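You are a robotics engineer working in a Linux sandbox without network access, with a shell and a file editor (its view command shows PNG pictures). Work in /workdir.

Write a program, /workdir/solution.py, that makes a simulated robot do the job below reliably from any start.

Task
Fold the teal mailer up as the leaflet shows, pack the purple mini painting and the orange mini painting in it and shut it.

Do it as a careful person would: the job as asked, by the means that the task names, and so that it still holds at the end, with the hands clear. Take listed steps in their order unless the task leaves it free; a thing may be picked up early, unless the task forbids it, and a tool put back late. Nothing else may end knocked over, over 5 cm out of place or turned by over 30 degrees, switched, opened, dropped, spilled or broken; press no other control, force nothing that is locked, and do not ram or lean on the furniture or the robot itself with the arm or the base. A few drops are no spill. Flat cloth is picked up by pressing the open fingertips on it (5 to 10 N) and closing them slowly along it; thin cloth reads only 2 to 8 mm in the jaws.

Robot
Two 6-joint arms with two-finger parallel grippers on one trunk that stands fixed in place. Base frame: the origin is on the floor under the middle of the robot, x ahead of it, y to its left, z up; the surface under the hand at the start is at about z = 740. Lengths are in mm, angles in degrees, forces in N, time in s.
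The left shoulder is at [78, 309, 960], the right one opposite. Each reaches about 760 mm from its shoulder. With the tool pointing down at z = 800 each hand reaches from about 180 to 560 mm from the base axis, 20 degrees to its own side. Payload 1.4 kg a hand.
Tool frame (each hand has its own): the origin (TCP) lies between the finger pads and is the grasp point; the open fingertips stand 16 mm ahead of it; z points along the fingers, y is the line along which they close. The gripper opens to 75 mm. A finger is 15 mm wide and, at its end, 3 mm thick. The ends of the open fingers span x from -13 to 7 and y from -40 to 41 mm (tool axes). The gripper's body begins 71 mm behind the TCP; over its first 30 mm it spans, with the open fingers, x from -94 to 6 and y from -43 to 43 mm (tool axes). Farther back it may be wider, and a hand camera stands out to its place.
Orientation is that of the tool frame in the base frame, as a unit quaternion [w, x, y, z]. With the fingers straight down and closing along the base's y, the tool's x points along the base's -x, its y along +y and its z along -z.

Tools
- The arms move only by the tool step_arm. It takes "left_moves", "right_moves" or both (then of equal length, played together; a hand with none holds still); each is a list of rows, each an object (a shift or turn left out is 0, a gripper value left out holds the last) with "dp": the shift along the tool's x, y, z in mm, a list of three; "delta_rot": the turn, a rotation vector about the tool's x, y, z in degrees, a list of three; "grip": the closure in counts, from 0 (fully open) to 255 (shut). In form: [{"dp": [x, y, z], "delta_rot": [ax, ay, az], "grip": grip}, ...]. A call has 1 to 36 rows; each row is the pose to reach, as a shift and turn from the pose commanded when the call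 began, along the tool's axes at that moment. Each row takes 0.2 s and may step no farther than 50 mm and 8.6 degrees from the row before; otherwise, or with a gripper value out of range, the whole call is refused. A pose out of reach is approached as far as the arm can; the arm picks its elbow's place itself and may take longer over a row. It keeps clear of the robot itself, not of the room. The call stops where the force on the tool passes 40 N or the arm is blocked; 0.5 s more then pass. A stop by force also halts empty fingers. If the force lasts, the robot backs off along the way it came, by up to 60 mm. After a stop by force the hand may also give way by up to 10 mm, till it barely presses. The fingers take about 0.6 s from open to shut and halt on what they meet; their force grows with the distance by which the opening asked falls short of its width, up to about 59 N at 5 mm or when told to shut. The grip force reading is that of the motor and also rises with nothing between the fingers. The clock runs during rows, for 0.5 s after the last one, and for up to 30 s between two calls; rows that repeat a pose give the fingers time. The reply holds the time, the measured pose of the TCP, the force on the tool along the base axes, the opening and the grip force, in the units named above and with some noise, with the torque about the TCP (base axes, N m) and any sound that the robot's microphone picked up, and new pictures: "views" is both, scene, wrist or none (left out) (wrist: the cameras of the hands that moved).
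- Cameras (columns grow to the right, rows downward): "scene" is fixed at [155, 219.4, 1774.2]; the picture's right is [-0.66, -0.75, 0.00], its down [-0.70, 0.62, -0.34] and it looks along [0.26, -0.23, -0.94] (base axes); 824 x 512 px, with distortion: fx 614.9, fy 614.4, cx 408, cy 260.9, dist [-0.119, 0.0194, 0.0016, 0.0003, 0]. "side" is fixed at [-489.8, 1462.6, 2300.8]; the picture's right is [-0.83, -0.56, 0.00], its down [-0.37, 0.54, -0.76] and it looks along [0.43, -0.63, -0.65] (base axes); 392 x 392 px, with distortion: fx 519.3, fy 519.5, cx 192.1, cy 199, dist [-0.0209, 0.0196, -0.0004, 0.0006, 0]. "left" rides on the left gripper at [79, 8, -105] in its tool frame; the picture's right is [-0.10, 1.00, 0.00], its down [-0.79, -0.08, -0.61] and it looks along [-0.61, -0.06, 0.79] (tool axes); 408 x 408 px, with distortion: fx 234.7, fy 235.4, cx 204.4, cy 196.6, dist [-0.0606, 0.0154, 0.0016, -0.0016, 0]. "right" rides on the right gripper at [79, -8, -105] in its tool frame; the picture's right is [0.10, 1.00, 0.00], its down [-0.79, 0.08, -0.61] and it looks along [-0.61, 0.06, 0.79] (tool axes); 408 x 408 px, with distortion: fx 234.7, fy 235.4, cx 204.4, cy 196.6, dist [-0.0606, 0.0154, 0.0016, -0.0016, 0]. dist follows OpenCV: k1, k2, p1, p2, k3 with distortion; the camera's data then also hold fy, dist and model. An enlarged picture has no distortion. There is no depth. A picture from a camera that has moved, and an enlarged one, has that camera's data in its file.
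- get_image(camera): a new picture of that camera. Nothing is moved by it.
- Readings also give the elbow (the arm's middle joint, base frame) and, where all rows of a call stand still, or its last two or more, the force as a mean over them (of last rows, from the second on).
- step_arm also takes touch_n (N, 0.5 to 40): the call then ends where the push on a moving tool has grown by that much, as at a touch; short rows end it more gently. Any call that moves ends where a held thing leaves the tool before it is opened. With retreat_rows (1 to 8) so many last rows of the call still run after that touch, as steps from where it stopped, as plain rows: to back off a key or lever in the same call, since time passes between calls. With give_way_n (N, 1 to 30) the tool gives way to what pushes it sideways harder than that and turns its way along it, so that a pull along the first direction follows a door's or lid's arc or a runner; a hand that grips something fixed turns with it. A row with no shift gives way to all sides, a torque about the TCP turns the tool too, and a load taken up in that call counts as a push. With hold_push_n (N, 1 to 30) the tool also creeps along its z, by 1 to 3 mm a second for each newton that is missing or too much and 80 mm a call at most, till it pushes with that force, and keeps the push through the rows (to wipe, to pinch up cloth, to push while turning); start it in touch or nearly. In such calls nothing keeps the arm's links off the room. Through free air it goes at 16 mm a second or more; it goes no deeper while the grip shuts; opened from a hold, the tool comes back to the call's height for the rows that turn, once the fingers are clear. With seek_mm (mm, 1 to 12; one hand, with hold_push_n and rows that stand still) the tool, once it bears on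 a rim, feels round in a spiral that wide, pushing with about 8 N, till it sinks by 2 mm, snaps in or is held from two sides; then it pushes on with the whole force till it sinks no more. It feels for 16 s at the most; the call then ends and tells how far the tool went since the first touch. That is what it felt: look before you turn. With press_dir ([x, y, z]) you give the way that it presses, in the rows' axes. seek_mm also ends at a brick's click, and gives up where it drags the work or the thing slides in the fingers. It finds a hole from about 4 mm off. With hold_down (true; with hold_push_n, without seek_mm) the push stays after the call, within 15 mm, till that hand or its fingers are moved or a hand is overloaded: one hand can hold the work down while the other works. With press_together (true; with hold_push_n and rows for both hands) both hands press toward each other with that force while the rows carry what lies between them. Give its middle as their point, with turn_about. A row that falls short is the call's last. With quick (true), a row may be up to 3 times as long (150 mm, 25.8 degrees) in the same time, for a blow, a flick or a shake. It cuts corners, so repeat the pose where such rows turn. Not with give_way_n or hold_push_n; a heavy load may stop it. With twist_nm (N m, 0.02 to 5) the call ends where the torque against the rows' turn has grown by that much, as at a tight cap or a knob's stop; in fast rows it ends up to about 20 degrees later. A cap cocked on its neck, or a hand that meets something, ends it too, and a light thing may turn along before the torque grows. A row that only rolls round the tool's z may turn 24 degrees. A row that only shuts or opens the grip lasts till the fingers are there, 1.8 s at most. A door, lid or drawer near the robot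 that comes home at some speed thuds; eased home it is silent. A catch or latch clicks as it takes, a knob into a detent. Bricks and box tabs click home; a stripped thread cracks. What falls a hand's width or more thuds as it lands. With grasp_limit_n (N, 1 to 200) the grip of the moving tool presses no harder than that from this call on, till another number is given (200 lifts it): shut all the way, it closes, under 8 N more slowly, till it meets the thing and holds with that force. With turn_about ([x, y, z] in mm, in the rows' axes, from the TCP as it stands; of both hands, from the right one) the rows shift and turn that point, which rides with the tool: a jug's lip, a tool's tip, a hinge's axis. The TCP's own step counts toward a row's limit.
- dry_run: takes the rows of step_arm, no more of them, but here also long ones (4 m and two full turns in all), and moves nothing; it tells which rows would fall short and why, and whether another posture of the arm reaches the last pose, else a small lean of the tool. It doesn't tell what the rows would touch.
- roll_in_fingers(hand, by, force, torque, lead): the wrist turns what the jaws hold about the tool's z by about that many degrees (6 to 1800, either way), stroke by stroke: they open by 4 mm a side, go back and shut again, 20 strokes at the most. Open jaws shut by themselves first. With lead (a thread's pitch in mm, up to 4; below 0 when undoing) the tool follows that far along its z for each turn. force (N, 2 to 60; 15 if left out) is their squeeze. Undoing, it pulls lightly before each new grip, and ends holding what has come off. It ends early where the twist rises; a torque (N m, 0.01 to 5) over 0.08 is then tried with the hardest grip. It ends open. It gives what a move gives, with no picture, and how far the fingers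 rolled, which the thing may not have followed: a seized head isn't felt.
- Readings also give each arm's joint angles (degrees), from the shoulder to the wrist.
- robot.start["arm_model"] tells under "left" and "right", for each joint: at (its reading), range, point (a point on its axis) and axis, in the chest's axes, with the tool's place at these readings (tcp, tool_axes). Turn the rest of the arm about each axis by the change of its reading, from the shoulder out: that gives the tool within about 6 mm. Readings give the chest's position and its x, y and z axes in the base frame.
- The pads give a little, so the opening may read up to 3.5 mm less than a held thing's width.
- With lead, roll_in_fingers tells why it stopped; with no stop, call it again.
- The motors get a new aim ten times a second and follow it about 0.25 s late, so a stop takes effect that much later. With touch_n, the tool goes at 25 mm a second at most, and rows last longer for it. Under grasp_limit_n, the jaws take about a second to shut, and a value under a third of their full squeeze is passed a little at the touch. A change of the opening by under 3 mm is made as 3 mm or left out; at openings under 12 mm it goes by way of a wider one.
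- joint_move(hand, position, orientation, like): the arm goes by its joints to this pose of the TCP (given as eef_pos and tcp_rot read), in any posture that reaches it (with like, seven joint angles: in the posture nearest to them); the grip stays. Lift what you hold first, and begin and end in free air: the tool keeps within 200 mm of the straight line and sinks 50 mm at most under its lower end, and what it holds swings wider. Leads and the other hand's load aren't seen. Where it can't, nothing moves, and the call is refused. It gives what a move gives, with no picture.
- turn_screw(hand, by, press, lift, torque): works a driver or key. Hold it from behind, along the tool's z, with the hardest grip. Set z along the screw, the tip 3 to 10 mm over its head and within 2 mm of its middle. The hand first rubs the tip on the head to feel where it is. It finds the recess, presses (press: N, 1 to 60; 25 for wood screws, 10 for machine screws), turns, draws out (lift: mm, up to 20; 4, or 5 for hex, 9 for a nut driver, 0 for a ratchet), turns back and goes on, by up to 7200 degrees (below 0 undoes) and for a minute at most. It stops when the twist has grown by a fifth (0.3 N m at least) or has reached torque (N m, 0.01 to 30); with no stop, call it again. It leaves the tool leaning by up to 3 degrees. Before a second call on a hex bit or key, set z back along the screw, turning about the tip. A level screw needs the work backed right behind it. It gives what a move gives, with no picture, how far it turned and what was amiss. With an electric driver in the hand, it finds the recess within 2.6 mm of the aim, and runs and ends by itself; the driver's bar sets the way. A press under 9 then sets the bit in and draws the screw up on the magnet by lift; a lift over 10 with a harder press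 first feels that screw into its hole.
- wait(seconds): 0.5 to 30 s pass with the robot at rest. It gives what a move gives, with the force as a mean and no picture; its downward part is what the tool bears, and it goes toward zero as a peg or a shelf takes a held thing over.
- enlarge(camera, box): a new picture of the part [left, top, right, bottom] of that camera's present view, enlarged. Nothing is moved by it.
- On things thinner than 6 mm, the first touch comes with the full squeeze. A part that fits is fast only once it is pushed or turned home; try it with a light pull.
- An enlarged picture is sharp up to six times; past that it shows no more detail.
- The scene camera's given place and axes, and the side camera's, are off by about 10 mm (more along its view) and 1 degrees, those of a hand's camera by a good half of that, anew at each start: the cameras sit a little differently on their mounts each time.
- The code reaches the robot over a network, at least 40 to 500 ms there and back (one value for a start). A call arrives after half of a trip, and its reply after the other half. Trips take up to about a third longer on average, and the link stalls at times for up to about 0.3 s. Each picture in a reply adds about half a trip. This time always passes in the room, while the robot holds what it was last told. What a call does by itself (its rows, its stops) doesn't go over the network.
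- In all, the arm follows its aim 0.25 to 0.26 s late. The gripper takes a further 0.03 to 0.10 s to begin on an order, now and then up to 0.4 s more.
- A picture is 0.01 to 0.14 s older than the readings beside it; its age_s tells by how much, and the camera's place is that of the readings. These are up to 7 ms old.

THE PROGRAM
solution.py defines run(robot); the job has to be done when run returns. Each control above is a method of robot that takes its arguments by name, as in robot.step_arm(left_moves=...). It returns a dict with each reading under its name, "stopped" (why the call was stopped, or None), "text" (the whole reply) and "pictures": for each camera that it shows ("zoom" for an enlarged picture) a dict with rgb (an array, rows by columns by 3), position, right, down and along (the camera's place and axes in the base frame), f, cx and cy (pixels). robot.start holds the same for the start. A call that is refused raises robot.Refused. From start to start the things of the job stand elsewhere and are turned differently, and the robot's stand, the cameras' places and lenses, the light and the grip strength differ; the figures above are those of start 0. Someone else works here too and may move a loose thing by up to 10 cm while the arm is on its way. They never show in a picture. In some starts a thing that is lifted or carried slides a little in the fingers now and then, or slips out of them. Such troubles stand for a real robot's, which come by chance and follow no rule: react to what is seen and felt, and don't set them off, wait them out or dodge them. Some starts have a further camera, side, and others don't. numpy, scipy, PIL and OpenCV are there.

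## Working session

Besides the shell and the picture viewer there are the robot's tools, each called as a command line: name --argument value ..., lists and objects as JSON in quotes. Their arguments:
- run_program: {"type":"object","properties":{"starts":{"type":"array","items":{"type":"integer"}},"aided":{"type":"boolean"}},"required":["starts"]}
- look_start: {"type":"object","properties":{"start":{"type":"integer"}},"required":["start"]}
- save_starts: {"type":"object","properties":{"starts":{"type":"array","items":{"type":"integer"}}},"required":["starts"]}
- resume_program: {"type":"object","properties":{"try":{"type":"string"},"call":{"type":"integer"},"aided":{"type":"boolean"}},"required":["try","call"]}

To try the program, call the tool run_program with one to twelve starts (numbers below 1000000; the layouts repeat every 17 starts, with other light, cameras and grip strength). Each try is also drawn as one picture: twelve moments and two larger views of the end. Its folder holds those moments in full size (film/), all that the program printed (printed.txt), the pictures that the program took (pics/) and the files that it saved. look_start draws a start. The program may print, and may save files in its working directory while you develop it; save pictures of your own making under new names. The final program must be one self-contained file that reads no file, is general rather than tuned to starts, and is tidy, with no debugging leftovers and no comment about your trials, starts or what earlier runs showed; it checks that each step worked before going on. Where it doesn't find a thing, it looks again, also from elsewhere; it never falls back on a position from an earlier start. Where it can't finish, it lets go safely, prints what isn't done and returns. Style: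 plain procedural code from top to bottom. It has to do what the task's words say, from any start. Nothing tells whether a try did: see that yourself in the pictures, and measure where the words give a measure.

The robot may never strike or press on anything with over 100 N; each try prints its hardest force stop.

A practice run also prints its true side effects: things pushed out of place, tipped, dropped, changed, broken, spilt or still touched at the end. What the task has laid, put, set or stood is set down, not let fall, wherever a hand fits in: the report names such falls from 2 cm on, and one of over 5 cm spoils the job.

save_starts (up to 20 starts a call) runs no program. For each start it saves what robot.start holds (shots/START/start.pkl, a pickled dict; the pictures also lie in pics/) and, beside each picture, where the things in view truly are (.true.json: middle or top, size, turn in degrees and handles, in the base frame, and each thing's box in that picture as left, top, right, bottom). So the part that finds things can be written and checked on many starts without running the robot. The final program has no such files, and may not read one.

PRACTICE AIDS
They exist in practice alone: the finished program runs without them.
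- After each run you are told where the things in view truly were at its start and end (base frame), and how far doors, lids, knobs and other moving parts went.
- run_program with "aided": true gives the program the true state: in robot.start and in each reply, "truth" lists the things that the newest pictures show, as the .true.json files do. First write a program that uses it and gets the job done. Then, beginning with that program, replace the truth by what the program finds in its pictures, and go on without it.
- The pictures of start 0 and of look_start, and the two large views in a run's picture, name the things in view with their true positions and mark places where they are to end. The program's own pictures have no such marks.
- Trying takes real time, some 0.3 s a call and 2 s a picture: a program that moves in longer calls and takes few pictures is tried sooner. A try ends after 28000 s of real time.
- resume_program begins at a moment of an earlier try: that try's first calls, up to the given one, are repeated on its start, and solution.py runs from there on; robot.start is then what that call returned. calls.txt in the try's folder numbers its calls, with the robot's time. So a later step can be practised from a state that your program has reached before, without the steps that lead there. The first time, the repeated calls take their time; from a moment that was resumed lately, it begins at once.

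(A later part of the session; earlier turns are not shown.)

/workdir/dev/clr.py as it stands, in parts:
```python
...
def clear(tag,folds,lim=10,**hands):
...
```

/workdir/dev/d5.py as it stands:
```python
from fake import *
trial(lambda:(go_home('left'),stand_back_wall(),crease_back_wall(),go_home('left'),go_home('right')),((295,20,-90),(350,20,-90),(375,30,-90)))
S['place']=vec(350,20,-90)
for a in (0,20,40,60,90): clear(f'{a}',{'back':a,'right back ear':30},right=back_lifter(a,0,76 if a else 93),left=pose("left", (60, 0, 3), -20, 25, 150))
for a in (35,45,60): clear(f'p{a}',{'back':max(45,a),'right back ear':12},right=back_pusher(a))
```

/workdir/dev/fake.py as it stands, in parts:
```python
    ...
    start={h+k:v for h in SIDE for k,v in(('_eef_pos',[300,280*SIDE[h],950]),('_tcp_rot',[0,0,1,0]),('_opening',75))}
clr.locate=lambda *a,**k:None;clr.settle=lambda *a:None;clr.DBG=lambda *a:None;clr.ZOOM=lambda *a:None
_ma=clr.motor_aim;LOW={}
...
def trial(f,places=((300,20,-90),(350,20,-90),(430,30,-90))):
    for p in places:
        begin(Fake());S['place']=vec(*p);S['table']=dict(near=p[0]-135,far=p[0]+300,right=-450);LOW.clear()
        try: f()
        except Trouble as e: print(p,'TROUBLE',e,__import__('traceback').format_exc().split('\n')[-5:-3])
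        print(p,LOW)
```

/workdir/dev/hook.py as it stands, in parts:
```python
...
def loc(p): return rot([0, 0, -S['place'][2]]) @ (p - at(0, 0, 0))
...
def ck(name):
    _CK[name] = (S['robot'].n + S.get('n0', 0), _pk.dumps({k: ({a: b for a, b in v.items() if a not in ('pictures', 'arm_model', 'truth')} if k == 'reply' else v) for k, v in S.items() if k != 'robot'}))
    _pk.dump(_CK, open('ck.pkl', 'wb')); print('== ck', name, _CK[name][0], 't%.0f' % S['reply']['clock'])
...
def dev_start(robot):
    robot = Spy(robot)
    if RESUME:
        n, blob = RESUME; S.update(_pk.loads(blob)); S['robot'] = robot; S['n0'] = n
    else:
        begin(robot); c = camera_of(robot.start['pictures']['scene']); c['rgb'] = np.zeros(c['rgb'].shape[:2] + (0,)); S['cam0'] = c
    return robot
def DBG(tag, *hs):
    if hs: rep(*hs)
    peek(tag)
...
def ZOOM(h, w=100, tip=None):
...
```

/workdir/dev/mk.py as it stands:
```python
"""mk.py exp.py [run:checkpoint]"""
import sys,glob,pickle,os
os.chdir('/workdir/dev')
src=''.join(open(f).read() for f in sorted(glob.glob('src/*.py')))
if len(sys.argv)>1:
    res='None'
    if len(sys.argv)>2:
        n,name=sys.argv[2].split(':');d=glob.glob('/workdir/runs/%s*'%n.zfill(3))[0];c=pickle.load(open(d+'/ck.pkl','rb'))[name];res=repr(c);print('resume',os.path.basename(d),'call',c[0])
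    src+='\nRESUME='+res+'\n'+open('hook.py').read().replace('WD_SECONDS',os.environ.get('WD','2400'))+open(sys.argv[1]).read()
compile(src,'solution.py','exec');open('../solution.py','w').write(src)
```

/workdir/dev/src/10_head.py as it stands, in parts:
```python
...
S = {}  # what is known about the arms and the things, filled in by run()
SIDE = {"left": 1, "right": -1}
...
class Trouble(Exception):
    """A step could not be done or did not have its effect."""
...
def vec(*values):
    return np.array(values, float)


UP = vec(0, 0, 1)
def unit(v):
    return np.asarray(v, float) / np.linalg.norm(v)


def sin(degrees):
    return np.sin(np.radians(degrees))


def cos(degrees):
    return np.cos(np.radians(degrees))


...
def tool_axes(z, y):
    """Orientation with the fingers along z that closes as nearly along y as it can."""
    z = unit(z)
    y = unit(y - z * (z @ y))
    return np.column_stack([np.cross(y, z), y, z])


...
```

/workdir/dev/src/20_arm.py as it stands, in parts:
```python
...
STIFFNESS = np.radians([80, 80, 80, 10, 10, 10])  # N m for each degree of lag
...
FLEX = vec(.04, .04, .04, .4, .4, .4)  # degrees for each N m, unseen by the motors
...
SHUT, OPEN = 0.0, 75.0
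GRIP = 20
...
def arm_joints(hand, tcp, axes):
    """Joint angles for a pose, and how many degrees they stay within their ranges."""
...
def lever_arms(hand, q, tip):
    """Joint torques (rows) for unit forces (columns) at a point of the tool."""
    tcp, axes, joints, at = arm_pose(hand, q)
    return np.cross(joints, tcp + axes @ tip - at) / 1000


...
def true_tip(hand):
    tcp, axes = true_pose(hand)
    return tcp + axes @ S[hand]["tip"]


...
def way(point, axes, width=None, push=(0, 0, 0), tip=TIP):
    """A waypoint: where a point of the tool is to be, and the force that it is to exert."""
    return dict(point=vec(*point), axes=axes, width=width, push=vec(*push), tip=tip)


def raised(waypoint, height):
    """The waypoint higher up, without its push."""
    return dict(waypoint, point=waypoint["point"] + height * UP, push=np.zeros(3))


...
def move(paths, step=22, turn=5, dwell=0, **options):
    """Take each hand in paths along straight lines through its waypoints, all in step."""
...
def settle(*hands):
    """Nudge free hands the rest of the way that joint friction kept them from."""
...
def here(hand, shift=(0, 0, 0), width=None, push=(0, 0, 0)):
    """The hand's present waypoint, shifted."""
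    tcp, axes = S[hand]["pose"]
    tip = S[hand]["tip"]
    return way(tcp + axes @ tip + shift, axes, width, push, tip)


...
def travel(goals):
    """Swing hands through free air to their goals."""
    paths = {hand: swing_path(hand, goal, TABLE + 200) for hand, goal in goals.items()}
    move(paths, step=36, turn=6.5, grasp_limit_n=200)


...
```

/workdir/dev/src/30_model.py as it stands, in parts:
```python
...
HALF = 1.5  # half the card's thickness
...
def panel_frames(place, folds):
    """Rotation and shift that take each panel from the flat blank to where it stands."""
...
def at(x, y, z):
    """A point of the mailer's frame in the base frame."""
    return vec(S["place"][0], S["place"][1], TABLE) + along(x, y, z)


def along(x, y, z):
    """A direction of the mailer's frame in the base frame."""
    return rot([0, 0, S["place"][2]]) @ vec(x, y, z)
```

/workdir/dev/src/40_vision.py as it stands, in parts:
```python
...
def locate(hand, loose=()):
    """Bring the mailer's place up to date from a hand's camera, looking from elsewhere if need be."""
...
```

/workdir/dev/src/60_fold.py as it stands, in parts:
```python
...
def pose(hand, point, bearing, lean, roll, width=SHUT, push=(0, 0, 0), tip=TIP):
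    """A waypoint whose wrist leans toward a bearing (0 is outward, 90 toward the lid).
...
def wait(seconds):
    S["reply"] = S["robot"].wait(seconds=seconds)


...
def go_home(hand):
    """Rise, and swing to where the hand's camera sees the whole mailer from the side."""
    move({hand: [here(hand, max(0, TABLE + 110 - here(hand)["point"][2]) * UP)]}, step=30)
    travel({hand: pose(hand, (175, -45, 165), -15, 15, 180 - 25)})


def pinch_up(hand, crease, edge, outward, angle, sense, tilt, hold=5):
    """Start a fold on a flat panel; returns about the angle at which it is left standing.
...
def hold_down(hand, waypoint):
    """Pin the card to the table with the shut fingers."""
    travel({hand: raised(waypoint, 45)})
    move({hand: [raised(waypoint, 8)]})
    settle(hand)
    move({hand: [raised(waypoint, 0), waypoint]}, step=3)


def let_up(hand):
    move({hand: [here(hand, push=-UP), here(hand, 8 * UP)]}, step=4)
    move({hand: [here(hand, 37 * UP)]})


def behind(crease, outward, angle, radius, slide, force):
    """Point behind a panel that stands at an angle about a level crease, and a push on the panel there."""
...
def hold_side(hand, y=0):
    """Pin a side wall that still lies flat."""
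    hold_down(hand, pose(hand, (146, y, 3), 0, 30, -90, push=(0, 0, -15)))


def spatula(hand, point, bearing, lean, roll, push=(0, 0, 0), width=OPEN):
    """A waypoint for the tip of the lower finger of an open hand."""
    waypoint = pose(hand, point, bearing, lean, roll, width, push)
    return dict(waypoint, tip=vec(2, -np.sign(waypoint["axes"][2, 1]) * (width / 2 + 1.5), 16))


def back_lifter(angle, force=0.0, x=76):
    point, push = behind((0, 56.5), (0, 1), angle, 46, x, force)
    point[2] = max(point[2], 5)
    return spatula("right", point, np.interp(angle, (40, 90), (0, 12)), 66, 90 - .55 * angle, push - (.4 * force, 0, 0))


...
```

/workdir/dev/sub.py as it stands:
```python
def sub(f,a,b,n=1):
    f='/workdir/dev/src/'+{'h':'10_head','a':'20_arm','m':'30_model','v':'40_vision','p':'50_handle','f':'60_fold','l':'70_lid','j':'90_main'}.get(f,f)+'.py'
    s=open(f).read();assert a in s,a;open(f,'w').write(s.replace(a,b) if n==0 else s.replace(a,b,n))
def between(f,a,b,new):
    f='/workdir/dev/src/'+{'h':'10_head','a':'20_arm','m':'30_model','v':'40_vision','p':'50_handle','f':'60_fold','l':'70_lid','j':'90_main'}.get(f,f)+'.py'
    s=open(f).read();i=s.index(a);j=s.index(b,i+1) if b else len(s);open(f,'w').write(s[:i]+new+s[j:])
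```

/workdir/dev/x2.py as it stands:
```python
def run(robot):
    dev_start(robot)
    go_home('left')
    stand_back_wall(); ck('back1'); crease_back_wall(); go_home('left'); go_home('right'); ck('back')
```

```bash
cd /workdir/dev; cat > /tmp/p.py <<'E'
import sys;sys.path.insert(0,'/workdir/dev')
from sub import *
between('f','def back_lifter',None,'''def back_lifter(angle, force=0.0, x=78):
    point, push = behind((0, 56.5), (0, 1), angle, np.interp(angle, (20, 60), (38, 48)), x, force)
    point[2] = max(point[2], 5)
    bearing, lean, roll = (np.interp(angle, (25, 50, 98), values) for values in ((-10, -10, 0), (66, 72, 72), (-90, -105, -145)))
    return spatula("right", point, bearing, lean, roll, push - (.3 * force, 0, 0))


def stand_back_wall():
    """Lift the back wall by a finger slid under its right ear."""
    S["folds"]["right back ear"] = pinch_up("right", (85, 82), (137.6, 82), (1, 0), 40, -1, 20, hold=3)
    go_home("right")
    locate("right", ["right back ear"])
    DBG('ear')
    hold_down("left", pose("left", (22, -10, 3), -35, 20, 150, push=(0, 0, -19)))
    entry = spatula("right", (150, 87, 5), -10, 66, -90)
    travel({"right": raised(entry, 70)})
    move({"right": [entry]})
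    settle("right")
    ZOOM('right')
    move({"right": [back_lifter(0, 0, 93)]}, step=5)
    ZOOM('right')
    move({"right": [back_lifter(12, 2.5, 89), back_lifter(22, 4, 83)]}, step=4)
    DBG('in', 'right')
    move({"right": [back_lifter(angle, 4) for angle in range(30, 101, 5)]}, step=5)
    wait(6)
    DBG('held', 'right', 'left')
    move({"right": [back_lifter(angle) for angle in range(90, 44, -5)]}, step=8)
    move({"right": [here("right", along(90, 0, 10))]})
    let_up("left")
    S["folds"]["back"] = 55
    DBG('rest')


def back_pusher(angle, force=0.0, x=74):
    point, push = behind((0, 56.5), (0, 1), angle, 52, x, force)
    bearing, lean = (np.interp(angle, (55, 80, 100, 140), values) for values in ((0, 18, 20, 20), (72, 66, 60, 45)))
    return pose("right", point, bearing, lean, -90, push=push)


def crease_back_wall():
    """Bend the back wall far over, so that it springs back to upright."""
    hold_side("left", 40)
    go_home("right")
    locate("right", ["back", "right back ear"])
    first = max(40, int(S["folds"]["back"]) - 10)
    travel({"right": raised(back_pusher(first, x=170), 60)})
    move({"right": [back_pusher(first, x=170), back_pusher(first, x=100), back_pusher(first + 5)]}, step=10)
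    DBG('in', 'right')
    move({"right": [back_pusher(angle, np.interp(angle, (50, 90, 140), (1, 3, 4.5))) for angle in range(first + 10, 146, 5)]}, step=6)
    wait(8)
    DBG('held', 'right', 'left')
    move({"right": [back_pusher(angle) for angle in range(135, 69, -5)]}, step=8)
    move({"right": [here("right", along(100, 0, 20))]})
    let_up("left")
    S["folds"]["back"] = 84
    DBG('rest')


''')
sub('f','pose(hand, (175, -45, 165), -15, 15, 180 - 25)','pose(hand, (175, -45 - max(0, S["place"][0] - 340), 165), -15, 15, 155)')
E
python3 /tmp/p.py; sed -i '/^S\[/,$d' d5.py; python3 d5.py; python3 mk.py x2.py 29:placed
```

```text
(295, 20, -90) {}
(350, 20, -90) {}
(375, 30, -90) {('right', 'pinch_up:935', 'stand_back_wall:995'): (2, array([ 43.,  86., -60.,  77., -36.,  42.]))}
resume 029_start11 call 137
```

resume_program --try "029_start11" --call 137 --aided true

```text
start 11: the program ran to its end; ended at 352 s after 69 calls; force stops 0; side effects: none; picture: runs/035_start11/film.png
truly, at the start (base frame, mm): teal mailer middle [405.0, 61.0, 741.0], turned -70.0 degrees; purple mini painting middle [314.0, -186.0, 749.0], turned -115.0 degrees; teal mailer inside top [409.0, 62.0, 743.0], turned -70.0 degrees; orange mini painting middle [477.0, -279.0, 749.0], turned 2.0 degrees; teal mailer left front ear middle [285.0, 134.0, 741.0], turned to -0.0 degrees (shut 90.0, open 0.0); teal mailer front wall middle [323.0, 30.0, 741.0], turned to 0.0 degrees (shut 90.0, open 0.0); teal mailer left outer wall middle [363.0, 173.0, 741.0], turned to -0.0 degrees (shut 90.0, open 0.0); teal mailer left wall top middle [351.0, 206.0, 741.0], turned to 0.0 degrees (shut 90.0, open 0.0); teal mailer right front ear middle [362.0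, -72.0, 741.0], turned to -0.0 degrees (shut 90.0, open 0.0); teal mailer left inner wall middle [339.0, 238.0, 741.0], turned to 0.0 degrees (shut 90.0, open 0.0); teal mailer right inner wall middle [471.0, -117.0, 741.0], turned to 0.0 degrees (shut 90.0, open 0.0); teal mailer left back ear middle [448.0, 194.0, 741.0], turned to 0.0 degrees (shut 90.0, open 0.0); teal mailer right wall top middle [459.0, -84.0, 741.0], turned to 0.0 degrees (shut 90.0, open 0.0); teal mailer back wall middle [488.0, 91.0, 741.0], turned to -0.0 degrees (shut 90.0, open 0.0); teal mailer right outer wall middle [447.0, -52.0, 741.0], turned to -0.0 degrees (shut 90.0, open 0.0); teal mailer right back ear middle [524.0, -12.0, 741.0], turned to 0.0 degrees (shut 90.0, open 0.0)
truly, at the end (base frame, mm): teal mailer middle [345.0, 22.0, 742.0], turned -92.0 degrees; purple mini painting middle [278.0, -337.0, 749.0], turned 179.0 degrees; teal mailer inside top [349.0, 22.0, 743.0], turned -92.0 degrees; orange mini painting middle [498.0, -341.0, 749.0], turned -1.0 degrees; teal mailer left inner wall middle [351.0, 211.0, 742.0], turned to -0.0 degrees (shut 90.0, open 0.0); teal mailer right inner wall middle [340.0, -167.0, 742.0], turned to -0.0 degrees (shut 90.0, open 0.0); teal mailer left wall top middle [350.0, 177.0, 742.0], turned to 0.5 degrees (shut 90.0, open 0.0); teal mailer right wall top middle [341.0, -133.0, 742.0], turned to -0.0 degrees (shut 90.0, open 0.0); teal mailer right front ear middle [256.0, -86.0, 742.0], turned to 0.0 degrees (shut 90.0, open 0.0); teal mailer left front ear middle [262.0, 134.0, 742.0], turned to 0.0 degrees (shut 90.0, open 0.0); teal mailer left outer wall middle [349.0, 142.0, 742.0], turned to -0.0 degrees (shut 90.0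, open 0.0); teal mailer right outer wall middle [342.0, -98.0, 742.0], turned to 0.0 degrees (shut 90.0, open 0.0); teal mailer right back ear middle [429.0, -79.0, 763.0], turned to 58.4 degrees (shut 90.0, open 0.0); teal mailer left back ear middle [435.0, 129.0, 742.0], turned to 0.0 degrees (shut 90.0, open 0.0); teal mailer front wall middle [258.0, 24.0, 742.0], turned to 0.0 degrees (shut 90.0, open 0.0); teal mailer back wall middle [433.0, 19.0, 742.0], turned to -0.0 degrees (shut 90.0, open 0.0)
truly, parts that move: teal mailer left front ear turns from 90 (shut) to 0 (open) degrees: -0 at the start, -0 to -0 on the way, 0 at the end; teal mailer front wall turns from 90 (shut) to 0 (open) degrees: 0 at the start, 0 to 0 on the way, 0 at the end; teal mailer left outer wall turns from 90 (shut) to 0 (open) degrees: -0 at the start, -0.1 to -0 on the way, -0 at the end; teal mailer left wall top turns from 90 (shut) to 0 (open) degrees: 0 at the start, 0 to 0.5 on the way, 0.5 at the end; teal mailer right front ear turns from 90 (shut) to 0 (open) degrees: -0 at the start, -0 to -0 on the way, 0 at the end; teal mailer left inner wall turns from 90 (shut) to 0 (open) degrees: 0 at the start, 0 to 0 on the way, -0 at the end; teal mailer right inner wall turns from 90 (shut) to 0 (open) degrees: 0 at the start, 0 to 0 on the way, -0 at the end; teal mailer left back ear turns from 90 (shut) to 0 (open) degrees: 0 at the start, 0 to 0 on the way, 0 at the end
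   t216 r [91.9 79.2  4. ] e[ 3.2 -2.7  1.1] o52.7/8.8
   t227 r [86.  77.3  5.2] e[ 2.5 -4.7  2.2] o47.5/12.2
  T227 pinch box [345.0, 22.0, 742.0] -92.0 0 RBE=43
  T240 ear box [345.0, 22.0, 742.0] -92.0 0 RBE=16
   t261 r [149.1  85.5   4.1] e[-0.9 -1.5 -0.9] o75.1/0.1
   t265 r [96.2 94.1  2.1] e[ 3.2 -0.4 -2.9] o75.1/0.1
   t267 r [92.7 94.7  4.8] e[ 9.7  0.7 -6.5] o75.1/0.1
  T267 in box [345.0, 22.0, 741.0] -92.0 0 BW=6 RBE=30
   t278 r [75.9 17.3 41.1] e[ -2.1 -35.8  -8.5] o75.1/0.0 l [-24.8 -10.4   5.3] e[-2.8 -0.4  2.3] o0.0/39.8
  T278 held box [345.0, 22.0, 741.0] -92.0 0 RBE=55
  T288 rest box [345.0, 22.0, 742.0] -92.0 0 RBE=41
== ck back1 182 t288
   t315 r [77.  96.4 34. ] e[ 3.  -0.4 -0.8] o0.0/32.9
  T315 in box [345.0, 22.0, 742.0] -92.0 0 RBE=110
   t329 r [82.6  0.3 27.7] e[  8.6 -16.5  -7.7] o0.0/32.7 l [-145.7   37.4    4.7] e[ 0.9 -0.3  1.7] o0.0/39.1
  T329 held box [345.0, 22.0, 742.0] -92.0 0 RBE=74
  T339 rest box [345.0, 22.0, 742.0] -92.0 0 RBE=58
== ck back 206 t352
```

```bash
cd /workdir/dev; cat > /tmp/p.py <<'E'
import sys;sys.path.insert(0,'/workdir/dev')
from sub import *
between('f','def stand_back_wall','    move({"right": [back_lifter(angle, 4)','''def lift_back_ear():
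    S["folds"]["right back ear"] = pinch_up("right", (85, 82), (137.6, 82), (1, 0), 34, -1, 20, hold=3)
    go_home("right")
    locate("right", ["right back ear"])
    DBG('ear')


def stand_back_wall():
    """Lift the back wall by a finger slid under its right ear."""
    hold_down("left", pose("left", (22, -10, 3), -35, 20, 150, push=(0, 0, -19)))
    entry = spatula("right", (150, 87, 5), -10, 66, -90)
    travel({"right": raised(entry, 70)})
    move({"right": [entry]})
    settle("right")
    move({"right": [back_lifter(0, 0, 93)]}, step=5)
    for force in (1, 3, 5, 7, 9):
        move({"right": [dict(back_lifter(0, 0, 80), push=along(-force, 0, 1))]}, step=3)
        DBG('wedge', 'right')
        if (true_tip("right") - at(0, 0, 0)) @ along(1, 0, 0) < 81:
            break
    else:
        raise Trouble("the finger did not get under the back wall")
    move({"right": [back_lifter(12, 3, 76), back_lifter(22, 4, 76)]}, step=4)
    DBG('in', 'right')
''')
E
python3 /tmp/p.py
cat > x2.py <<'E'
def run(robot):
    dev_start(robot)
    go_home('left')
    lift_back_ear(); ck('ear')
    stand_back_wall(); ck('back1'); crease_back_wall(); go_home('left'); go_home('right'); ck('back')
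E
python3 mk.py x2.py 29:placed
```

```text
resume 029_start11 call 137
```

resume_program --try "029_start11" --call 137 --aided true

```text
start 11: the program ran to its end; ended at 359 s after 76 calls; force stops 0; side effects: none; picture: runs/036_start11/film.png
truly, at the start (base frame, mm): teal mailer middle [405.0, 61.0, 741.0], turned -70.0 degrees; purple mini painting middle [314.0, -186.0, 749.0], turned -115.0 degrees; teal mailer inside top [409.0, 62.0, 743.0], turned -70.0 degrees; orange mini painting middle [477.0, -279.0, 749.0], turned 2.0 degrees; teal mailer left front ear middle [285.0, 134.0, 741.0], turned to -0.0 degrees (shut 90.0, open 0.0); teal mailer front wall middle [323.0, 30.0, 741.0], turned to 0.0 degrees (shut 90.0, open 0.0); teal mailer left outer wall middle [363.0, 173.0, 741.0], turned to -0.0 degrees (shut 90.0, open 0.0); teal mailer left wall top middle [351.0, 206.0, 741.0], turned to 0.0 degrees (shut 90.0, open 0.0); teal mailer right front ear middle [362.0, -72.0, 741.0], turned to -0.0 degrees (shut 90.0, open 0.0); teal mailer left inner wall middle [339.0, 238.0, 741.0], turned to 0.0 degrees (shut 90.0, open 0.0); teal mailer right inner wall middle [471.0, -117.0, 741.0], turned to 0.0 degrees (shut 90.0, open 0.0); teal mailer left back ear middle [448.0, 194.0, 741.0], turned to 0.0 degrees (shut 90.0, open 0.0); teal mailer right wall top middle [459.0, -84.0, 741.0], turned to 0.0 degrees (shut 90.0, open 0.0); teal mailer back wall middle [488.0, 91.0, 741.0], turned to -0.0 degrees (shut 90.0, open 0.0); teal mailer right outer wall middle [447.0, -52.0, 741.0], turned to -0.0 degrees (shut 90.0, open 0.0); teal mailer right back ear middle [524.0, -12.0, 741.0], turned to 0.0 degrees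 (shut 90.0, open 0.0)
truly, at the end (base frame, mm): teal mailer middle [313.0, 35.0, 742.0], turned -105.0 degrees; purple mini painting middle [278.0, -337.0, 749.0], turned 179.0 degrees; teal mailer inside top [316.0, 34.0, 743.0], turned -105.0 degrees; orange mini painting middle [498.0, -341.0, 749.0], turned -1.0 degrees; teal mailer right inner wall middle [265.0, -148.0, 743.0], turned to 0.3 degrees (shut 90.0, open 0.0); teal mailer right wall top middle [273.0, -115.0, 742.0], turned to 0.3 degrees (shut 90.0, open 0.0); teal mailer left front ear middle [257.0, 164.0, 742.0], turned to 1.3 degrees (shut 90.0, open 0.0); teal mailer left wall top middle [352.0, 185.0, 742.0], turned to 1.3 degrees (shut 90.0, open 0.0); teal mailer right back ear middle [361.0, -86.0, 767.0], turned to 34.8 degrees (shut 90.0, open 0.0); teal mailer left inner wall middle [360.0, 218.0, 742.0], turned to -0.0 degrees (shut 90.0, open 0.0); teal mailer left outer wall middle [343.0, 151.0, 742.0], turned to -0.0 degrees (shut 90.0, open 0.0); teal mailer right outer wall middle [282.0, -81.0, 742.0], turned to 0.4 degrees (shut 90.0, open 0.0); teal mailer right front ear middle [201.0, -49.0, 742.0], turned to 0.0 degrees (shut 90.0, open 0.0); teal mailer right lid wing middle [445.0, -103.0, 792.0], turned to 2.5 degrees (shut 90.0, open 0.0); teal mailer left back ear middle [421.0, 121.0, 755.0], turned to 1.4 degrees (shut 90.0, open 0.0); teal mailer front wall middle [228.0, 57.0, 742.0], turned to 0.0 degrees (shut 90.0, open 0.0)
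truly, parts that move: teal mailer left front ear turns from 90 (shut) to 0 (open) degrees: -0 at the start, -0 to 4.6 on the way, 1.3 at the end; teal mailer front wall turns from 90 (shut) to 0 (open) degrees: 0 at the start, 0 to 0 on the way, 0 at the end; teal mailer left outer wall turns from 90 (shut) to 0 (open) degrees: -0 at the start, -0.1 to 7.3 on the way, -0 at the end; teal mailer left wall top turns from 90 (shut) to 0 (open) degrees: 0 at the start, 0 to 8.4 on the way, 1.3 at the end; teal mailer right front ear turns from 90 (shut) to 0 (open) degrees: -0 at the start, -0 to -0 on the way, 0 at the end; teal mailer left inner wall turns from 90 (shut) to 0 (open) degrees: 0 at the start, 0 to 0 on the way, -0 at the end; teal mailer right inner wall turns from 90 (shut) to 0 (open) degrees: 0 at the start, 0 to 0.3 on the way, 0.3 at the end; teal mailer left back ear turns from 90 (shut) to 0 (open) degrees: 0 at the start, 0 to 2.5 on the way, 1.4 at the end
   t216 r [92.5 81.4  4.4] e[ 3.7 -0.6  1.5] o52.1/9.0
   t226 r [86.4 79.6  5.3] e[ 2.9 -2.4  2.3] o47.2/11.0
  T226 pinch box [345.0, 22.0, 742.0] -92.0 0 RBE=37
  T239 ear box [345.0, 22.0, 742.0] -92.0 0 RBE=14
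== ck ear 158 t239
   t266 r [90.2 95.3  1.5] e[10.2  0.8 -3.5] o75.1/0.3
  T266 wedge box [345.0, 22.0, 741.0] -92.0 0 BW=3 RBE=27
   t267 r [88.1 96.   1.3] e[ 8.1  1.5 -3.7] o75.1/0.2
  T267 wedge box [346.0, 22.0, 741.0] -91.0 0 BW=4 RBE=27
   t269 r [85.7 97.4  1.4] e[ 5.7  2.9 -3.6] o75.1/0.1
  T269 wedge box [346.0, 23.0, 741.0] -91.0 0 BW=5 RBE=28
   t270 r [82.3 99.2  1.6] e[ 2.3  4.7 -3.4] o75.1/0.1
  T270 wedge box [347.0, 23.0, 741.0] -90.0 0 BW=6 RBE=28
   t272 r [ 79.7 100.6   1.7] e[-0.3  6.1 -3.3] o75.1/0.1
  T272 wedge box [348.0, 24.0, 741.0] -89.0 0 BW=8 RBE=28
   t275 r [ 80.4 100.2   3.7] e[ 4.4  6.1 -7.5] o75.1/0.3
  T275 in box [348.0, 24.0, 741.0] -90.0 0 BW=11 RBE=29
   t286 r [103.2  57.9  26.6] e[ 25.2   4.8 -23. ] o75.1/0.2 l [-21.1 -13.5   5.4] e[ 0.9 -3.5  2.4] o0.0/39.0
  T286 held box [338.0, 19.0, 741.0] -96.0 0 BW=55 L=-1 RBE=38
  T296 rest box [340.0, 21.0, 742.0] -94.0 0 BW=26 L=-1 RBE=35
== ck back1 190 t296
   t322 r [ 84.1 100.7  30.2] e[10.1  3.9 -4.5] o0.0/32.9
  T322 in box [341.0, 21.0, 748.0] -94.0 5 BW=25 LBE=2 LFE=4 LOW=4 L=-1 RBE=36
   t336 r [86.5  4.  21.6] e[ 12.5 -12.8 -13.8] o0.0/32.6 l [-151.9   36.9    5.1] e[-2.8 -0.4  2.1] o0.0/39.3
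  T336 held box [314.0, 39.0, 774.0] -105.0 15 BW=38 LBE=1 LFE=5 LOW=7 LWTp=8 L=-1 RBE=35 RLW=8 ROW=-1
  T346 rest box [313.0, 35.0, 742.0] -105.0 0 BW=25 LBE=1 LFE=1 LWTp=1 L=2 RBE=35 RLW=2
== ck back 213 t359
```

```bash
cd /workdir/dev; cat > /tmp/p.py <<'E'
import sys;sys.path.insert(0,'/workdir/dev')
from sub import *
between('f','def stand_back_wall','def back_pusher','''def softness(hand, direction):
    """How many mm the tool's tip gives way for each N along a direction."""
    arm = S[hand]
    torques = lever_arms(hand, arm_joints(hand, *arm["pose"])[0], arm["tip"]) @ direction
    return 1000 * np.radians(torques ** 2 @ (1 / STIFFNESS + FLEX))


def sweep(hand, pusher, angles, force, most=9):
    """Push a panel round its crease, as hard as it takes for the fingertip to keep to its arc."""
    for angle in angles:
        for _ in range(3):
            waypoint = pusher(angle, force)
            move({hand: [waypoint]}, step=6)
            direction = unit(pusher(angle, 1)["push"])
            lag = (waypoint["point"] - true_tip(hand)) @ direction
            force = np.clip(force + .8 * lag / softness(hand, direction), 0, most)
            DBG2(angle, force, hand)
            if lag < 5 or force == most:
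                break
    return force


def on_panel(name, folds, x, y, slant, width, push=(0, 0, 0), hand="right"):
    """A waypoint that has a panel between the jaws at a point of the flat blank, the wrist toward a bearing."""
    axes, shift = panel_frames(S["place"], folds)[name]
    back = axes @ vec(-SIDE[hand] * cos(slant), sin(slant), 0)
    return way(axes @ vec(-SIDE[hand] * x, y, HALF) + shift, tool_axes(-back, -SIDE[hand] * axes[:, 2]), width, push)


def start_back_wall():
    """Take the back wall by its ear and bend it off the table."""
    def grip(angle, width, x=100, ear=32, down=0):
        return on_panel("right back ear", {"back": angle, "right back ear": ear}, x, 92, 10, width, -down * UP)

    entry = spatula("right", (150, 90, 5), 5, 60, -90, width=40)
    travel({"right": raised(entry, 70)})
    move({"right": [entry]})
    settle("right")
    move({"right": [spatula("right", (103, 91, 6), 10, 60, -90, width=40)]}, step=6)
    move({"right": [grip(0, width) for width in (30, 20, 10, 3)]}, step=3)
    move({"right": [grip(0, SHUT)]}, dwell=3, grasp_limit_n=GRIP)
    DBG('grip', 'right')
    move({"right": [grip(angle, SHUT, down=min(3, angle / 8)) for angle in range(5, 56, 5)]}, turn=3)
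    wait(6)
    DBG('held', 'right')
    move({"right": [grip(angle, SHUT, down=(angle - 25) / 10) for angle in range(50, 24, -5)]})
    move({"right": [grip(25, 24)]}, dwell=2, grasp_limit_n=200)
    move({"right": [grip(25, 24, x=170)]})
    S["folds"].update({"back": 24, "right back ear": 14})
    DBG('rest')


def stand_back_wall():
    """Lift the back wall by a finger slid under it."""
    go_home("right")
    locate("right", ["back", "right back ear"])
    hold_down("left", pose("left", (22, -10, 3), -35, 20, 150, push=(0, 0, -19)))
    first = max(5, S["folds"]["back"] - 12)
    travel({"right": raised(back_lifter(first, x=160), 70)})
    move({"right": [back_lifter(first, x=160)]})
    settle("right")
    move({"right": [back_lifter(first)]}, step=6)
    DBG('in', 'right')
    sweep("right", back_lifter, np.linspace(first + 14, 100, 10), 1)
    wait(6)
    DBG('held', 'right', 'left')
    move({"right": [back_lifter(angle) for angle in range(90, 44, -5)]}, step=8)
    move({"right": [here("right", along(90, 0, 10))]})
    let_up("left")
    S["folds"]["back"] = 55
    DBG('rest')


''')
sub('f','def back_lifter(angle, force=0.0, x=78)','def back_lifter(angle, force=0.0, x=73)')
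sub('f','(20, 60), (38, 48)','(20, 60), (42, 48)')
sub('f','push - (.3 * force, 0, 0)','push - (.15 * force, 0, 0)')
sub('f','''    move({"right": [back_pusher(angle, np.interp(angle, (50, 90, 140), (1, 3, 4.5))) for angle in range(first + 10, 146, 5)]}, step=6)
''','''    sweep("right", back_pusher, np.linspace(first + 15, 141, 10), 1)
''')
E
python3 /tmp/p.py
cat >> hook.py <<'E'
def DBG2(angle, force, h):
    e = loc(true_tip(h)) - loc(here(h)['point']); print(f"[{angle:.0f}:F{force:.1f} e{e[0]:.0f},{e[1]:.0f},{e[2]:.0f}]", end='')
E
sed -i 's/clr.ZOOM=lambda \*a:None/clr.ZOOM=clr.DBG2=lambda *a:None;clr.true_tip=lambda h:clr.here(h)["point"]/' fake.py
cat > d5.py <<'E'
from fake import *
trial(lambda:(go_home('left'),go_home('right'),start_back_wall(),stand_back_wall(),crease_back_wall(),go_home('left'),go_home('right')),((295,20,-90),(350,20,-90),(375,30,-90)))
S['place']=vec(350,20,-90)
for a in (0,30,55):
    f={'back':a,'right back ear':32};w=on_panel('right back ear',f,100,92,10,3);clear(a,f,right=w);print(w['axes'][:,0])
E
python3 d5.py
cat > x2.py <<'E'
def run(robot):
    dev_start(robot)
    start_back_wall(); ck('back0')
    stand_back_wall(); ck('back1'); crease_back_wall(); go_home('left'); go_home('right'); ck('back')
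E
python3 mk.py x2.py 36:ear
```

```text
(295, 20, -90) {}
(350, 20, -90) {}
(375, 30, -90) {}
0 r m30 fin/RBE 0 body/table 2
[-1. -0.  0.]
30 r m35 fin/RBE 0
[-1. -0. -0.]
55 r m40 fin/RBE 0 cam/table 5 cam/RI 4
[-1. -0. -1.]
resume 036_start11 call 158
```

```bash
cd /workdir/dev; ls; wc -l src/*; cat x2.py; cat hook.py
```

```text
b.sh
cal.py
cal11.pkl
cal2.py
cal3.py
cal8.pkl
chk.py
clr.py
d1.py
d2.py
d3.py
d4.py
d5.py
d6.py
e1.py
e10.py
e2.py
e3.py
e4.py
e5.py
e6.py
e7.py
e8.py
e9.py
fake.py
g1.py
g2.py
hand.py
hook.py
kin.py
lib0.py
log0.pkl
mk.py
mont.py
o1.py
opt.py
plot.py
pnp.pkl
pnp.py
rect.py
res.py
src
stiff.py
stiff2.py
sub.py
t1.py
t2.py
t_loop.py
top.py
wd.py
x1.py
x2.py
x3.py
   69 src/10_head.py
  236 src/20_arm.py
   82 src/30_model.py
  328 src/40_vision.py
  157 src/50_handle.py
  225 src/60_fold.py
   30 src/90_main.py
 1127 total
def run(robot):
    dev_start(robot)
    start_back_wall(); ck('back0')
    stand_back_wall(); ck('back1'); crease_back_wall(); go_home('left'); go_home('right'); ck('back')

# ======== DEV HOOK
import pickle as _pk, os as _os, threading as _th, time as _time
np.set_printoptions(precision=1, suppress=True, linewidth=200)
TRUTH = {}
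def _note(r):
    for t in (r.get('truth') or []): TRUTH[t['name'].replace('teal mailer ', '')] = dict(t, seen=r.get('clock'))
class Spy:
    def __init__(s, r): s.r = r; s.start = r.start; s.Refused = r.Refused; s.n = 0; _note(r.start)
    def __getattr__(s, k):
        def f(**a):
            r = getattr(s.r, k)(**a); s.n += 1; _note(r)
            for l in r['text'].split('\n'):
                if k in ('step_arm','wait') and not l.startswith(('left_', 'right_', 'chest', 'clock', 'truth')) and 'joints allow' not in l and 'stops so far' not in l and l.strip(): print('  >>', l[:160])
            return r
        return f
def loc(p): return rot([0, 0, -S['place'][2]]) @ (p - at(0, 0, 0))
def truth(tag=''):
    ab = lambda n: ''.join(w[0] for w in n.split()).upper() + ('p' if n.endswith('top') else '')
    m = TRUTH.get('teal mailer')
    if m: print(f"  T{S['reply']['clock']:.0f} {tag} box", m['centre'], m['yaw'], m.get('tilt'), ' '.join(f"{ab(n)}={t['now']:.0f}" for n, t in sorted(TRUTH.items()) if abs(t.get('now', 0)) > .6))
def peek(tag='', w=100, p=None):
    c = shifted(S['cam0'], S['scene error']); u, v = project(c, at(0, 20, 40) if p is None else p); H, W = S['cam0']['rgb'].shape[:2]; wx = w * W / H
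    S['robot'].enlarge(camera='scene', box=[int(max(0, u - wx)), int(max(0, v - w)), int(min(W, u + wx)), int(min(H, v + w))]); truth(tag)
def rep(*hs):
    print(f"   t{S['reply']['clock']:.0f}", *[f"{h[0]} {loc(true_tip(h))} e{loc(true_tip(h)) - loc(here(h)['point'])} o{opening(h):.1f}/{S['reply'][h+'_grip_force']:.1f}" for h in hs])
_CK = {}
def ck(name):
    _CK[name] = (S['robot'].n + S.get('n0', 0), _pk.dumps({k: ({a: b for a, b in v.items() if a not in ('pictures', 'arm_model', 'truth')} if k == 'reply' else v) for k, v in S.items() if k != 'robot'}))
    _pk.dump(_CK, open('ck.pkl', 'wb')); print('== ck', name, _CK[name][0], 't%.0f' % S['reply']['clock'])
def _bark(): print('WATCHDOG', flush=True); _os._exit(1)
_t = _th.Timer(WD_SECONDS, _bark); _t.daemon = True; _t.start()
def dev_start(robot):
    robot = Spy(robot)
    if RESUME:
        n, blob = RESUME; S.update(_pk.loads(blob)); S['robot'] = robot; S['n0'] = n
    else:
        begin(robot); c = camera_of(robot.start['pictures']['scene']); c['rgb'] = np.zeros(c['rgb'].shape[:2] + (0,)); S['cam0'] = c
    return robot
def DBG(tag, *hs):
    if hs: rep(*hs)
    peek(tag)
def tipzoom(h, tip, w=34, tag=''):
    s = SIDE[h]; d = vec(*tip) - vec(79, 8 * s, -105)
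    rt = vec(-.1 * s, 1, 0); dn = vec(-.79, -.08 * s, -.61); al = vec(-.61, -.06 * s, .79)
    u = 204 + 235 * d @ rt / (d @ al); v = 197 + 235 * d @ dn / (d @ al)
    S['robot'].enlarge(camera=h, box=[int(max(0,u - w)), int(max(0,v - w)), int(min(408,u + w)), int(min(408,v + w))]); rep(h)
    if tag: truth(tag)
def dry(h, p, R):
    p0, R0 = S[h]['command']
    return S['robot'].dry_run(**{h + '_moves': [dict(dp=(R0.T @ (p - p0)).tolist(), delta_rot=rotvec(R0.T @ R).tolist())]})['text']
_ZN=[0]
def ZOOM(h, w=100, tip=None):
    s = SIDE[h]; d = vec(2,0,16) - vec(79, 8 * s, -105)
    rt = vec(-.1 * s, 1, 0); dn = vec(-.79, -.08 * s, -.61); al = vec(-.61, -.06 * s, .79)
    u = 204 + 235 * d @ rt / (d @ al); v = 197 + 235 * d @ dn / (d @ al)
    r = S['robot'].enlarge(camera=h, box=[int(max(0,u - w)), int(max(0,v - w)), int(min(408,u + w)), int(min(408,v + w))])
    pic = r['pictures']['zoom']; c = camera_of(pic); tcp, axes = read_pose(h)
    c.update(joints=read_joints(h), in_tool=(axes.T @ (c["position"] - tcp), axes.T @ c["axes"])); c = mounted(c, h, S[h]['zero'], S[h]['mount'])
    im = np.ascontiguousarray(pic['rgb'][..., ::-1]); L = lambda P, col: cv2.polylines(im, [np.int32(np.clip(project(c, P), -2000, 2000) * 8)], True, col, 1, cv2.LINE_AA, 3)
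    for n, (R, t) in panel_frames(S['place'], S['folds']).items():
        k = vec(*PANELS[n][3]); L(np.c_[k, np.full(len(k), 3)] @ R.T + t, (0, 0, 255))
    p, R = true_pose(h); o = opening(h) / 2
    for g in (-1, 1): L(vec((7, g * o, 16), (7, g * (o + 3), 16), (-3, g * (o + 3), 16), (-3, g * o, 16)) @ R.T + p, (0, 255, 255))
    _ZN[0] += 1; cv2.imwrite('z%02d.png' % _ZN[0], im); rep(h)
def DBG2(angle, force, h):
    e = loc(true_tip(h)) - loc(here(h)['point']); print(f"[{angle:.0f}:F{force:.1f} e{e[0]:.0f},{e[1]:.0f},{e[2]:.0f}]", end='')
```

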